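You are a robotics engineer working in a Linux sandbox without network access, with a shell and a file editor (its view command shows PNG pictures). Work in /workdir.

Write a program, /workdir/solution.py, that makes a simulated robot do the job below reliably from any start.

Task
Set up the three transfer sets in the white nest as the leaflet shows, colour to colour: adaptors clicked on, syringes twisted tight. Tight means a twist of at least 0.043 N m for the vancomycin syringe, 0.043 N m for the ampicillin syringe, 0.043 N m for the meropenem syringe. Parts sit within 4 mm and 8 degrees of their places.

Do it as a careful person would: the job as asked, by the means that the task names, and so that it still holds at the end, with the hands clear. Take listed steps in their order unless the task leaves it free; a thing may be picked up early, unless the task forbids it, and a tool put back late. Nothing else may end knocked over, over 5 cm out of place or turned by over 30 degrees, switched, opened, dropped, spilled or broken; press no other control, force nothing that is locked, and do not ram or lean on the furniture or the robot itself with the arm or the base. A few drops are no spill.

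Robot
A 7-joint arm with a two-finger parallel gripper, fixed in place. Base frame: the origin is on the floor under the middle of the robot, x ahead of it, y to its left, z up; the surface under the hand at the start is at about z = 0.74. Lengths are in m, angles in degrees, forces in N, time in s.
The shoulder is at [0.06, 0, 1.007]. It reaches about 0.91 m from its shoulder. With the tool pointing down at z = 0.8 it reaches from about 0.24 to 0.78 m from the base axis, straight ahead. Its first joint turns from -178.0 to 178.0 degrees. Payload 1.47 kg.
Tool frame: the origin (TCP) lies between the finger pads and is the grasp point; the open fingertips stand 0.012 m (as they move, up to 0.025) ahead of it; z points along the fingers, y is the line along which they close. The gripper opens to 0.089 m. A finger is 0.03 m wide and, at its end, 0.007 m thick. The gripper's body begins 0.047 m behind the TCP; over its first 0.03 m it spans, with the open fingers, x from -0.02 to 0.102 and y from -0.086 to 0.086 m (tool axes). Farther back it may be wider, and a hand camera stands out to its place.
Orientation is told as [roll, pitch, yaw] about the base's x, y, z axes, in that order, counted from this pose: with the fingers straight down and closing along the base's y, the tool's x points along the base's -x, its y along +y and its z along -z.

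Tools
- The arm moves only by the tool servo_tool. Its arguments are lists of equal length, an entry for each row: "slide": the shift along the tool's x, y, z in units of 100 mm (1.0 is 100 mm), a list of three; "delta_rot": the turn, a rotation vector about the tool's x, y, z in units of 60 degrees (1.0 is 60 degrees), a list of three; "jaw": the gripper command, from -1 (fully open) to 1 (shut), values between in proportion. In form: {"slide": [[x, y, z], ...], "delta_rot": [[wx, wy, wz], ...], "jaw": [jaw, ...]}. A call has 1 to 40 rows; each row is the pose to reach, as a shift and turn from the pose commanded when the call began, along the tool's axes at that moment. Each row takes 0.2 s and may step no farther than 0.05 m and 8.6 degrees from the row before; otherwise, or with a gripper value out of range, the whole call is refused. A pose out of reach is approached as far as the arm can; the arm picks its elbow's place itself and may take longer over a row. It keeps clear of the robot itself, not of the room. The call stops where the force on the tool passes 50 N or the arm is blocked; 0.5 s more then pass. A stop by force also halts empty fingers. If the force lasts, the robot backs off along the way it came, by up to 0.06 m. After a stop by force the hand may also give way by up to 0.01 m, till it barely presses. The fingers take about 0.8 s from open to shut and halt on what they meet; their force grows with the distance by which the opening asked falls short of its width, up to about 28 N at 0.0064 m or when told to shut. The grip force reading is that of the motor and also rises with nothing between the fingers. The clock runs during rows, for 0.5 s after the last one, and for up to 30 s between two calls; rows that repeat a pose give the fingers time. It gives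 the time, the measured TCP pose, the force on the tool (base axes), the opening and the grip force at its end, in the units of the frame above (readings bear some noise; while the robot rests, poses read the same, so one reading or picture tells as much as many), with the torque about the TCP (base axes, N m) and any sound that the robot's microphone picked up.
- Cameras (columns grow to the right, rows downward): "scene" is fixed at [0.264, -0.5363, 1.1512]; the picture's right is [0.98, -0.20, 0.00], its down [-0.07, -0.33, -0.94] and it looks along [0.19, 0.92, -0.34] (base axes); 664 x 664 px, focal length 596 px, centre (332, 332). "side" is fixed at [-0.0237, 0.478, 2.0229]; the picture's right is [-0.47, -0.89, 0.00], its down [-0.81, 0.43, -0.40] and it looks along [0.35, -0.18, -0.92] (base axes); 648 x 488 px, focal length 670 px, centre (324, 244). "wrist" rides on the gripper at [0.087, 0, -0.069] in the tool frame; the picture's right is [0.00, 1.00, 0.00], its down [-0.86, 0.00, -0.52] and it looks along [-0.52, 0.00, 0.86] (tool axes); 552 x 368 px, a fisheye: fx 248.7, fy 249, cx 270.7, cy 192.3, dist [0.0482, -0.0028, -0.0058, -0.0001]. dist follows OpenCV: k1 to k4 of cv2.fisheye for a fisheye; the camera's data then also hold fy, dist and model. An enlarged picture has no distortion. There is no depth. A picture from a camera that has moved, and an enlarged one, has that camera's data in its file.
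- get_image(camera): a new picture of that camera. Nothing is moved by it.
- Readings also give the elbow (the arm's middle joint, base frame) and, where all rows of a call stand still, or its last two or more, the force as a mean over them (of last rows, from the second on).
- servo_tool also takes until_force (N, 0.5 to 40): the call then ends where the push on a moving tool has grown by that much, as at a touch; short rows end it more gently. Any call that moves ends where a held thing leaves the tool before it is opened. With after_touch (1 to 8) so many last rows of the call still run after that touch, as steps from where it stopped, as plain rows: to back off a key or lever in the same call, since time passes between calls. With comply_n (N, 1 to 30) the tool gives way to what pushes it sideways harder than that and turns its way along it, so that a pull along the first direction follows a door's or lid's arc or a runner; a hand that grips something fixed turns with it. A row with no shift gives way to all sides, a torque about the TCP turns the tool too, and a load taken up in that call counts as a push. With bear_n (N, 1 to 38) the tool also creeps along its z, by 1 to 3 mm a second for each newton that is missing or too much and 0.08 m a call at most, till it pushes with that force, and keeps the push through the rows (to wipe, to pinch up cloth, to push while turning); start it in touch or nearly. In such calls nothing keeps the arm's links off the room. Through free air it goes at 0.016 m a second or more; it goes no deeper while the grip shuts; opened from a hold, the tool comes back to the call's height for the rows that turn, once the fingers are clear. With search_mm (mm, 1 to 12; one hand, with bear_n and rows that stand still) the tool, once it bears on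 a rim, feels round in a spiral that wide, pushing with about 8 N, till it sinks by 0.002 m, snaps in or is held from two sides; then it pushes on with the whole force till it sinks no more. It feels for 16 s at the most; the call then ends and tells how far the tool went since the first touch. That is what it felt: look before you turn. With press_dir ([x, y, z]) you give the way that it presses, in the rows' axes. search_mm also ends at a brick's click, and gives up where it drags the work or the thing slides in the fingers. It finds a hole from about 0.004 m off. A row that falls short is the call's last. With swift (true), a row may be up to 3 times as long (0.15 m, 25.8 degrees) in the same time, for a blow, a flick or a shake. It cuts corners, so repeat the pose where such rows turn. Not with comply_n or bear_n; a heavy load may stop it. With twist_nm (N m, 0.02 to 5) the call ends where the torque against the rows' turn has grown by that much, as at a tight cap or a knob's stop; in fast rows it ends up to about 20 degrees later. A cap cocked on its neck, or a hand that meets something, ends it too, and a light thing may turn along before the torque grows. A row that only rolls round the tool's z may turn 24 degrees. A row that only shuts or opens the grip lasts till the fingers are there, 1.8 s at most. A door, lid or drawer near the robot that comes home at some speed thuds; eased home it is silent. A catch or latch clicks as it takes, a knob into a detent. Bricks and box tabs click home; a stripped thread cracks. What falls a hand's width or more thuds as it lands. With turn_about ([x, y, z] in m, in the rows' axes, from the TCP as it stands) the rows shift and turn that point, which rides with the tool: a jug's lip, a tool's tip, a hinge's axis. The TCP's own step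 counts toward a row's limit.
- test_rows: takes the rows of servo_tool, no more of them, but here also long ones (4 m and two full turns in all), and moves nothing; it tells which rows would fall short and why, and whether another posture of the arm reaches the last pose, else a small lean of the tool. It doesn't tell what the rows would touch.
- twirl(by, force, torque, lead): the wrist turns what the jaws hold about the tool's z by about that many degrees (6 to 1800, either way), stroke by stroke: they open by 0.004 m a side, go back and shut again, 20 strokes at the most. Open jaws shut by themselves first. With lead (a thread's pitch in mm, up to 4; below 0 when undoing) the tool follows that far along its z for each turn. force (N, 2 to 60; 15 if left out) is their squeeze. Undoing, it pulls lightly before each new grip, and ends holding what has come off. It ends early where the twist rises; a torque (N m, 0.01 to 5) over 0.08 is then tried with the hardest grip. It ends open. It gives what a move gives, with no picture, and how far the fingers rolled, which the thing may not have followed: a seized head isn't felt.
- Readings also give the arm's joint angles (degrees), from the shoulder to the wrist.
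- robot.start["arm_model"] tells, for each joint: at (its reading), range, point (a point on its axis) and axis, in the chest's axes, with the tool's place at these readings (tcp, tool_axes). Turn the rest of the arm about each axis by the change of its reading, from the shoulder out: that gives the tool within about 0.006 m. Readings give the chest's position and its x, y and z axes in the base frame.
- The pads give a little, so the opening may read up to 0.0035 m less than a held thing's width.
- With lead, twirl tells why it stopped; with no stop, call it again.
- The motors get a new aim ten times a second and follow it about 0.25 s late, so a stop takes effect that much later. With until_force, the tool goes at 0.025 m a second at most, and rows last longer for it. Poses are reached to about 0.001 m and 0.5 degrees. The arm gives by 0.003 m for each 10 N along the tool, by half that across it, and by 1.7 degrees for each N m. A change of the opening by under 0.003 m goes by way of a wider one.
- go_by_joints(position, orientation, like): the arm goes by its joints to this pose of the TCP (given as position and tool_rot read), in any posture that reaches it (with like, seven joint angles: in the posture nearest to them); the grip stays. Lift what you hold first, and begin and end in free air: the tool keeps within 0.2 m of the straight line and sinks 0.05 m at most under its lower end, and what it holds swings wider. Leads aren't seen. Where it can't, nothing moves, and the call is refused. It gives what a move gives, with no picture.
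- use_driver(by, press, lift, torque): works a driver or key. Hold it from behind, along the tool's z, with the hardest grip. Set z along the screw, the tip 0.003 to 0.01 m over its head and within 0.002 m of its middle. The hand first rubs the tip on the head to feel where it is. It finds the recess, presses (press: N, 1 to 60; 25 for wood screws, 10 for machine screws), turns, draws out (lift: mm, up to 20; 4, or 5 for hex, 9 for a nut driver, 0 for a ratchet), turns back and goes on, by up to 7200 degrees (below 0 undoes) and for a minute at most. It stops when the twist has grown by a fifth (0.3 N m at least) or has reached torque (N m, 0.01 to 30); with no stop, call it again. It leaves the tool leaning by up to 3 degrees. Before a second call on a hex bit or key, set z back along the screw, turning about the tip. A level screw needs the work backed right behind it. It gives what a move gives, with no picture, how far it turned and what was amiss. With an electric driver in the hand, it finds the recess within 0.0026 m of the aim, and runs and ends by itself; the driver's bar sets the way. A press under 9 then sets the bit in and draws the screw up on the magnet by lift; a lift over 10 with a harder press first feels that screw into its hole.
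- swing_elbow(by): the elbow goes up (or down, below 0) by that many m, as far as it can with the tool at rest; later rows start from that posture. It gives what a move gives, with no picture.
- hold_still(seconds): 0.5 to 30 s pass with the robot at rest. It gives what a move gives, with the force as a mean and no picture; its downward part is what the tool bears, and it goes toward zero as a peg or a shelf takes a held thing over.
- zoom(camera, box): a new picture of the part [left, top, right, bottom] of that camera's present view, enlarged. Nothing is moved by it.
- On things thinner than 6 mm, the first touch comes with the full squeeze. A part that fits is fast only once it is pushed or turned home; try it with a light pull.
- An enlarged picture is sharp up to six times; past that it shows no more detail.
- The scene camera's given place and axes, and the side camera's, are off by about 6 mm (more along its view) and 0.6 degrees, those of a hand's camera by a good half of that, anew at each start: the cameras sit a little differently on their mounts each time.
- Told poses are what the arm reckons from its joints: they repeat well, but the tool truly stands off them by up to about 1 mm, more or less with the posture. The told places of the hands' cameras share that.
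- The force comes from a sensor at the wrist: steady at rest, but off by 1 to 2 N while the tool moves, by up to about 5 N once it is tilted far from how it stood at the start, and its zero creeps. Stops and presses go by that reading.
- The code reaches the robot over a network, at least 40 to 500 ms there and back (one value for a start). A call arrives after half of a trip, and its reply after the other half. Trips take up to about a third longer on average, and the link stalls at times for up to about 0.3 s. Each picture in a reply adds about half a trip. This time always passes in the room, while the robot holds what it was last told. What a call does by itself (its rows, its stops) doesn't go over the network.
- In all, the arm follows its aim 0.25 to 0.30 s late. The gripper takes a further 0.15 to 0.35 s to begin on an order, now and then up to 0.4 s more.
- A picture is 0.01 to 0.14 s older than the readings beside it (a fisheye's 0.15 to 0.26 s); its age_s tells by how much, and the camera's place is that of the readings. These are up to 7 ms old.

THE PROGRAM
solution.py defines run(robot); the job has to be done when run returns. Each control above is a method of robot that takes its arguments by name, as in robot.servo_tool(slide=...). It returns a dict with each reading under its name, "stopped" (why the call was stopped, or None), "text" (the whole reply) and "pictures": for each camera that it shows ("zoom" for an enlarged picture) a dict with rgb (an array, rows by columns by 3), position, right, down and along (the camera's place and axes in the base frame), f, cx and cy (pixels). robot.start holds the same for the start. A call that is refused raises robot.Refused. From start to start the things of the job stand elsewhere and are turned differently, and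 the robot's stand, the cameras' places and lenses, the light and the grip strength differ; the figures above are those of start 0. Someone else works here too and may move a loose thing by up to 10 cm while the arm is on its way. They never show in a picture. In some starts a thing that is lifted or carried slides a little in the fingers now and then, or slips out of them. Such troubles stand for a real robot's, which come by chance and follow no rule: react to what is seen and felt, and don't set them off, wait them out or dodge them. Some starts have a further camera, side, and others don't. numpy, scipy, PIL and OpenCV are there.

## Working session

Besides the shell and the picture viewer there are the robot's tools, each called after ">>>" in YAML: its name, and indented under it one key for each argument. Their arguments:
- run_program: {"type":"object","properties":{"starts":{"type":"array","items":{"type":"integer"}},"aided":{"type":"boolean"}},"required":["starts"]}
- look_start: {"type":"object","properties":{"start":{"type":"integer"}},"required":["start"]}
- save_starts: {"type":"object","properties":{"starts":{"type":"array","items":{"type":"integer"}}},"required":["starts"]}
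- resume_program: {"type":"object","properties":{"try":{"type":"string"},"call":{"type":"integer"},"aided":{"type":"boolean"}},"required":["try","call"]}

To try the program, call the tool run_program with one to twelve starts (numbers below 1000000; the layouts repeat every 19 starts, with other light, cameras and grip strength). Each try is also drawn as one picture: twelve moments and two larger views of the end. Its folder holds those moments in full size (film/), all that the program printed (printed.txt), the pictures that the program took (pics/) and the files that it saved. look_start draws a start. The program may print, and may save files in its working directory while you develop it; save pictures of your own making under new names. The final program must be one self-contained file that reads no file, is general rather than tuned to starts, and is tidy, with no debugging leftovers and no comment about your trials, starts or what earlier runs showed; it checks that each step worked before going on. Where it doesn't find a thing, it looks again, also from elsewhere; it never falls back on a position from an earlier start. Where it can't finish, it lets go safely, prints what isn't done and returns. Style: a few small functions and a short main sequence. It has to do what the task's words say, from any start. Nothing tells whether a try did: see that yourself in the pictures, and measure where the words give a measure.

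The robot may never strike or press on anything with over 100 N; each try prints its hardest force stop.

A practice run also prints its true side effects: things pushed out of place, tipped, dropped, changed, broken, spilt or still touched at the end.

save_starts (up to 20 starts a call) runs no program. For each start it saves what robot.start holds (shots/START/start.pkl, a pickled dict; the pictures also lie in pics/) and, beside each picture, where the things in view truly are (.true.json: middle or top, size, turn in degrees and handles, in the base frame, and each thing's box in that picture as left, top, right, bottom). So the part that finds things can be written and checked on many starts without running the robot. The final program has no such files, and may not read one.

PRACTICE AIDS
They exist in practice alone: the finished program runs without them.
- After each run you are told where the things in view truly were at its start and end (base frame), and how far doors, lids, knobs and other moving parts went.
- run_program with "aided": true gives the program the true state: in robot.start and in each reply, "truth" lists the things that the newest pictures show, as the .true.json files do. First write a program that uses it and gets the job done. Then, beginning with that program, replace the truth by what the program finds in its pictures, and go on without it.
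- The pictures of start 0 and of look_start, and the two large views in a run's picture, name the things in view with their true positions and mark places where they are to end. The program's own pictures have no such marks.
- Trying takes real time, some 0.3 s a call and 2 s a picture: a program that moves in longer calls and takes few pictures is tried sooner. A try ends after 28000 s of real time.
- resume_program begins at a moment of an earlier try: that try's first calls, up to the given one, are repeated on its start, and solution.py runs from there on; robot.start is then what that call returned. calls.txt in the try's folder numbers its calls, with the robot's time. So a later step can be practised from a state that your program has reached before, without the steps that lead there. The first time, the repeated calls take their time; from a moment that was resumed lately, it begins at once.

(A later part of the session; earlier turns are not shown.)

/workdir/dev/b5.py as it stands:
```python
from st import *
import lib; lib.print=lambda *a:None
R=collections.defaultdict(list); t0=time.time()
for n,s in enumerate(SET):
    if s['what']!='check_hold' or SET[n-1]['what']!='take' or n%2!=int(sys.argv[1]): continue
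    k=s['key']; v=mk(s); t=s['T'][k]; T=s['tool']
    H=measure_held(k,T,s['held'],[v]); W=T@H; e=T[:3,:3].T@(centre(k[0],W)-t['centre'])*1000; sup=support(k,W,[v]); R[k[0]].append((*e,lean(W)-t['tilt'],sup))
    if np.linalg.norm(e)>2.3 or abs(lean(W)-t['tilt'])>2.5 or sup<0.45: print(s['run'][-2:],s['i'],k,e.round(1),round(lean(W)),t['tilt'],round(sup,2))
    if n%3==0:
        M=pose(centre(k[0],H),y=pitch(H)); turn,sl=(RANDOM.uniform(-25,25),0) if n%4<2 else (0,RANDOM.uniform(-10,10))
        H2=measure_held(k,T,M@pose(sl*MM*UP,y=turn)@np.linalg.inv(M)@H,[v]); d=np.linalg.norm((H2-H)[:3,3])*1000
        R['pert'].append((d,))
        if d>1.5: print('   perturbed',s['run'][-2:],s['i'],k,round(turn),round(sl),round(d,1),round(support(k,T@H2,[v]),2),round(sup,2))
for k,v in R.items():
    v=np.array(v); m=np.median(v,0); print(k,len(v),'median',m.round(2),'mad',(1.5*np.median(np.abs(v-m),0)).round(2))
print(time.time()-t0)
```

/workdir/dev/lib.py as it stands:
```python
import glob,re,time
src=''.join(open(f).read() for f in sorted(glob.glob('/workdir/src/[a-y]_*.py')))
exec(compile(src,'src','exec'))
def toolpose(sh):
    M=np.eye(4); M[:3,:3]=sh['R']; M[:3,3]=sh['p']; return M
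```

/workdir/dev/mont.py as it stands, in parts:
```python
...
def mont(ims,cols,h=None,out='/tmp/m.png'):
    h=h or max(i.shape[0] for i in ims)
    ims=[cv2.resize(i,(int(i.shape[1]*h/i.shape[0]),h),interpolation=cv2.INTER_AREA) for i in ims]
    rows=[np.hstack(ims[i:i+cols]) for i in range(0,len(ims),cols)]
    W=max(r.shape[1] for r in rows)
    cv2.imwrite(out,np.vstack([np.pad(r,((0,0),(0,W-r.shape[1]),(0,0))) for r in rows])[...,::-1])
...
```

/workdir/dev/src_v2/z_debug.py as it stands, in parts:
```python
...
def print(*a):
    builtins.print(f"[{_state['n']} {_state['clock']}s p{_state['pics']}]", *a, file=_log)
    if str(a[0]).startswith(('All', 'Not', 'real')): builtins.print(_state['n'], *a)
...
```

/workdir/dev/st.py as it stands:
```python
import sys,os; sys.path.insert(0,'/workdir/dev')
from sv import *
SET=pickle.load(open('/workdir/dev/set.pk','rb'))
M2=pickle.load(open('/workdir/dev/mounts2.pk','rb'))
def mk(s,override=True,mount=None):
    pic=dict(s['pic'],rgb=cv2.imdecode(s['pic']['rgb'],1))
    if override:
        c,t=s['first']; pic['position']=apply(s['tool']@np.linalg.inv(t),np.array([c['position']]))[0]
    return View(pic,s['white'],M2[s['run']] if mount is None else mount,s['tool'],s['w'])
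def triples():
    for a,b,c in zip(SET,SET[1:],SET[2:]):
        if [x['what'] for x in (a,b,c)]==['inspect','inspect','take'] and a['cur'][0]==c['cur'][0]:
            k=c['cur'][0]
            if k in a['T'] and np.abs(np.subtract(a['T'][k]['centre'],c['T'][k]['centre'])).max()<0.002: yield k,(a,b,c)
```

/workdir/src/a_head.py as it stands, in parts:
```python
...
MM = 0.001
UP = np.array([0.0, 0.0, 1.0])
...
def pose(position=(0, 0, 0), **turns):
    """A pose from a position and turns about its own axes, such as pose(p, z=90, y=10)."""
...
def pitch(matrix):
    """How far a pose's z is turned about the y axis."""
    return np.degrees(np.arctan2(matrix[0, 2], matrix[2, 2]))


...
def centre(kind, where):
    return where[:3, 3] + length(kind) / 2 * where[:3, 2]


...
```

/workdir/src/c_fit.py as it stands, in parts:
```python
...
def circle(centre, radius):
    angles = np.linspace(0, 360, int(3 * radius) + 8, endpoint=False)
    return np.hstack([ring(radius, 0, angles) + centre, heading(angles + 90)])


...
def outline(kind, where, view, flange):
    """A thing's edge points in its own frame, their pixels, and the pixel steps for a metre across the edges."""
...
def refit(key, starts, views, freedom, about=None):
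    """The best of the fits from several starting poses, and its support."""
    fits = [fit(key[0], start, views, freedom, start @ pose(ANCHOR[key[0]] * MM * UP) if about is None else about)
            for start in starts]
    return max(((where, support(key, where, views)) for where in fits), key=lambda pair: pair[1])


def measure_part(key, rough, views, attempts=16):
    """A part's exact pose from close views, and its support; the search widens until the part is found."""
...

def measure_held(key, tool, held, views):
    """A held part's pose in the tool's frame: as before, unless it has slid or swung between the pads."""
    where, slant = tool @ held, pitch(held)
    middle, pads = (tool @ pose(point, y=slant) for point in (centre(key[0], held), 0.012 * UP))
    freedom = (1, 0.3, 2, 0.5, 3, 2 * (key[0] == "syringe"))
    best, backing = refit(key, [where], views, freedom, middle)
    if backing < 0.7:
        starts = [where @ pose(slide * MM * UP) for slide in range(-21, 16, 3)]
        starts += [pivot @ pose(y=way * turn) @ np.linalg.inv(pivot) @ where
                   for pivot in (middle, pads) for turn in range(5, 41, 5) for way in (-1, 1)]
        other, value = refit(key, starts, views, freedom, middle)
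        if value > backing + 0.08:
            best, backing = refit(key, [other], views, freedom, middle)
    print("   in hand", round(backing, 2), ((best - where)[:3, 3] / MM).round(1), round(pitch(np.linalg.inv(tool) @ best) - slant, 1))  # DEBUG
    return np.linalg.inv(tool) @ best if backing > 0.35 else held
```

```bash
cd /workdir; python3 - <<'E'
p='/workdir/src/c_fit.py'; s=open(p).read(); i=s.index('def measure_held')
s=s[:i]+'''def measure_held(key, tool, held, views):
    """A held part's pose in the tool's frame: as before, unless it has slid or swung between the pads."""
    where, slant, spin = tool @ held, pitch(held), 2 * (key[0] == "syringe")
    middle, pads = (tool @ pose(point, y=slant) for point in (centre(key[0], held), 0.012 * UP))
    sliding, swinging = (0.2, 0.3, 3, 0.5, 0.4, spin), (1, 0.3, 0.7, 0.5, 4, spin)
    slid = [where @ pose(slide * MM * UP) for slide in range(-21, 16, 3)]
    swung = [pivot @ pose(y=turn) @ np.linalg.inv(pivot) @ where for pivot in (middle, pads) for turn in range(-40, 41, 5)]
    best, backing = refit(key, [where], views, sliding, middle)
    for starts, freedom, gain in ((slid, sliding, 0.05), (swung, swinging, 0.15)):
        if backing < 0.78:
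            other, value = refit(key, starts, views, freedom, middle)
            if value > backing + gain:
                best, backing = refit(key, [other], views, freedom, middle)
    print("   in hand", round(backing, 2), ((best - where)[:3, 3] / MM).round(1), round(pitch(np.linalg.inv(tool) @ best) - slant, 1))  # DEBUG
    return np.linalg.inv(tool) @ best if backing > 0.35 else held
'''
open(p,'w').write(s)
E
cd dev; export OMP_NUM_THREADS=1 OPENBLAS_NUM_THREADS=1; (python3 b5.py 0 > /tmp/o0 2>&1 &); python3 b5.py 1; sleep 15; cat /tmp/o0
```

```text
   perturbed 19 73 ('syringe', 2) -23 0 1.6 0.79 0.66
   perturbed 23 31 ('vial', 1) 5 0 3.9 0.71 0.8
   perturbed 23 68 ('syringe', 0) 2 0 2.3 0.85 0.74
25 62 ('syringe', 1) [-1.7 -0.4  2. ] 0 1 0.8
27 67 ('vial', 0) [-1.8 -0.9 -1.4] 90 86 0.38
   perturbed 27 71 ('vial', 0) 18 0 1.6 0.59 0.59
27 75 ('vial', 0) [-1.8 -0.8 -0.5] 90 87 0.41
27 79 ('vial', 0) [ 0.1 -0.3 -3.9] 115 87 0.53
27 83 ('vial', 0) [ 0.3 -0.1 -3.7] 116 87 0.51
   perturbed 27 83 ('vial', 0) 2 0 1.6 0.51 0.51
27 87 ('vial', 0) [-1.3 -0.4 -0.8] 91 87 0.4
27 91 ('vial', 0) [-0.5 -0.3 -4.1] 116 87 0.57
vial 26 median [ 0.19  0.06 -0.46  0.17  0.8 ] mad [0.64 0.69 1.02 0.42 0.09]
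adaptor 18 median [-0.03  0.29  0.05 -0.72  0.6 ] mad [0.62 0.4  0.9  0.26 0.05]
pert 21 median [0.4] mad [0.46]
syringe 11 median [ 0.09 -0.05  1.25  0.28  0.74] mad [0.87 0.51 0.76 0.11 0.02]
100.273672580719
   perturbed 19 114 ('syringe', 1) -24 0 2.8 0.77 0.68
   perturbed 22 49 ('syringe', 0) 5 0 5.6 0.79 0.73
   perturbed 22 61 ('syringe', 1) 2 0 2.9 0.74 0.85
vial 19 median [0.29 0.35 0.48 0.14 0.81] mad [0.44 0.38 0.37 0.14 0.07]
pert 17 median [0.5] mad [0.59]
adaptor 13 median [-0.06  0.19  0.5  -0.77  0.61] mad [0.48 0.39 0.5  0.3  0.03]
syringe 13 median [-0.31  0.22  1.45  0.19  0.73] mad [0.76 0.27 0.86 0.15 0.12]
76.3052031993866
```

```bash
cd /workdir/dev; export OMP_NUM_THREADS=1 OPENBLAS_NUM_THREADS=1; cat >> st.py <<'E'
G={(s['run'][-2:],s['i']):s for s in SET}
def dr(v,kind,W,col=(255,255,0),im=None):
    im=(255*np.clip(v.rgb*0.6,0,1)**0.7).astype(np.uint8) if im is None else im
    for p in outline(kind,W,v,True)[1]: cv2.circle(im,tuple(int(round(x)) for x in p),2,col,-1)
    return im
E
cat > t8.py <<'E'
from st import *
import lib; lib.print=lambda *a:None
ims=[]
for r,i in [('27',79),('27',95),('t5',22),('27',92)]:
    s=G[r,i]; v=mk(s); k=s['cur'][0]
    if s['what']=='check_hold':
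        T=s['tool']; M=pose(centre('vial',T@s['held'])); W=refit(k,[T@s['held']],[v],(2,.3,2,.5,2,0))[0]; ims.append(dr(v,'vial',T@measure_held(k,T,s['held'],[v]),(255,0,0),dr(v,'vial',W)))
    else: ims.append(dr(v,'vial',measure_part(k,s['cur'][1],[v,mk(G[r,i+1])])[0]))
mont(ims,4,380)
E
python3 t8.py
```

```text
(no output)
```

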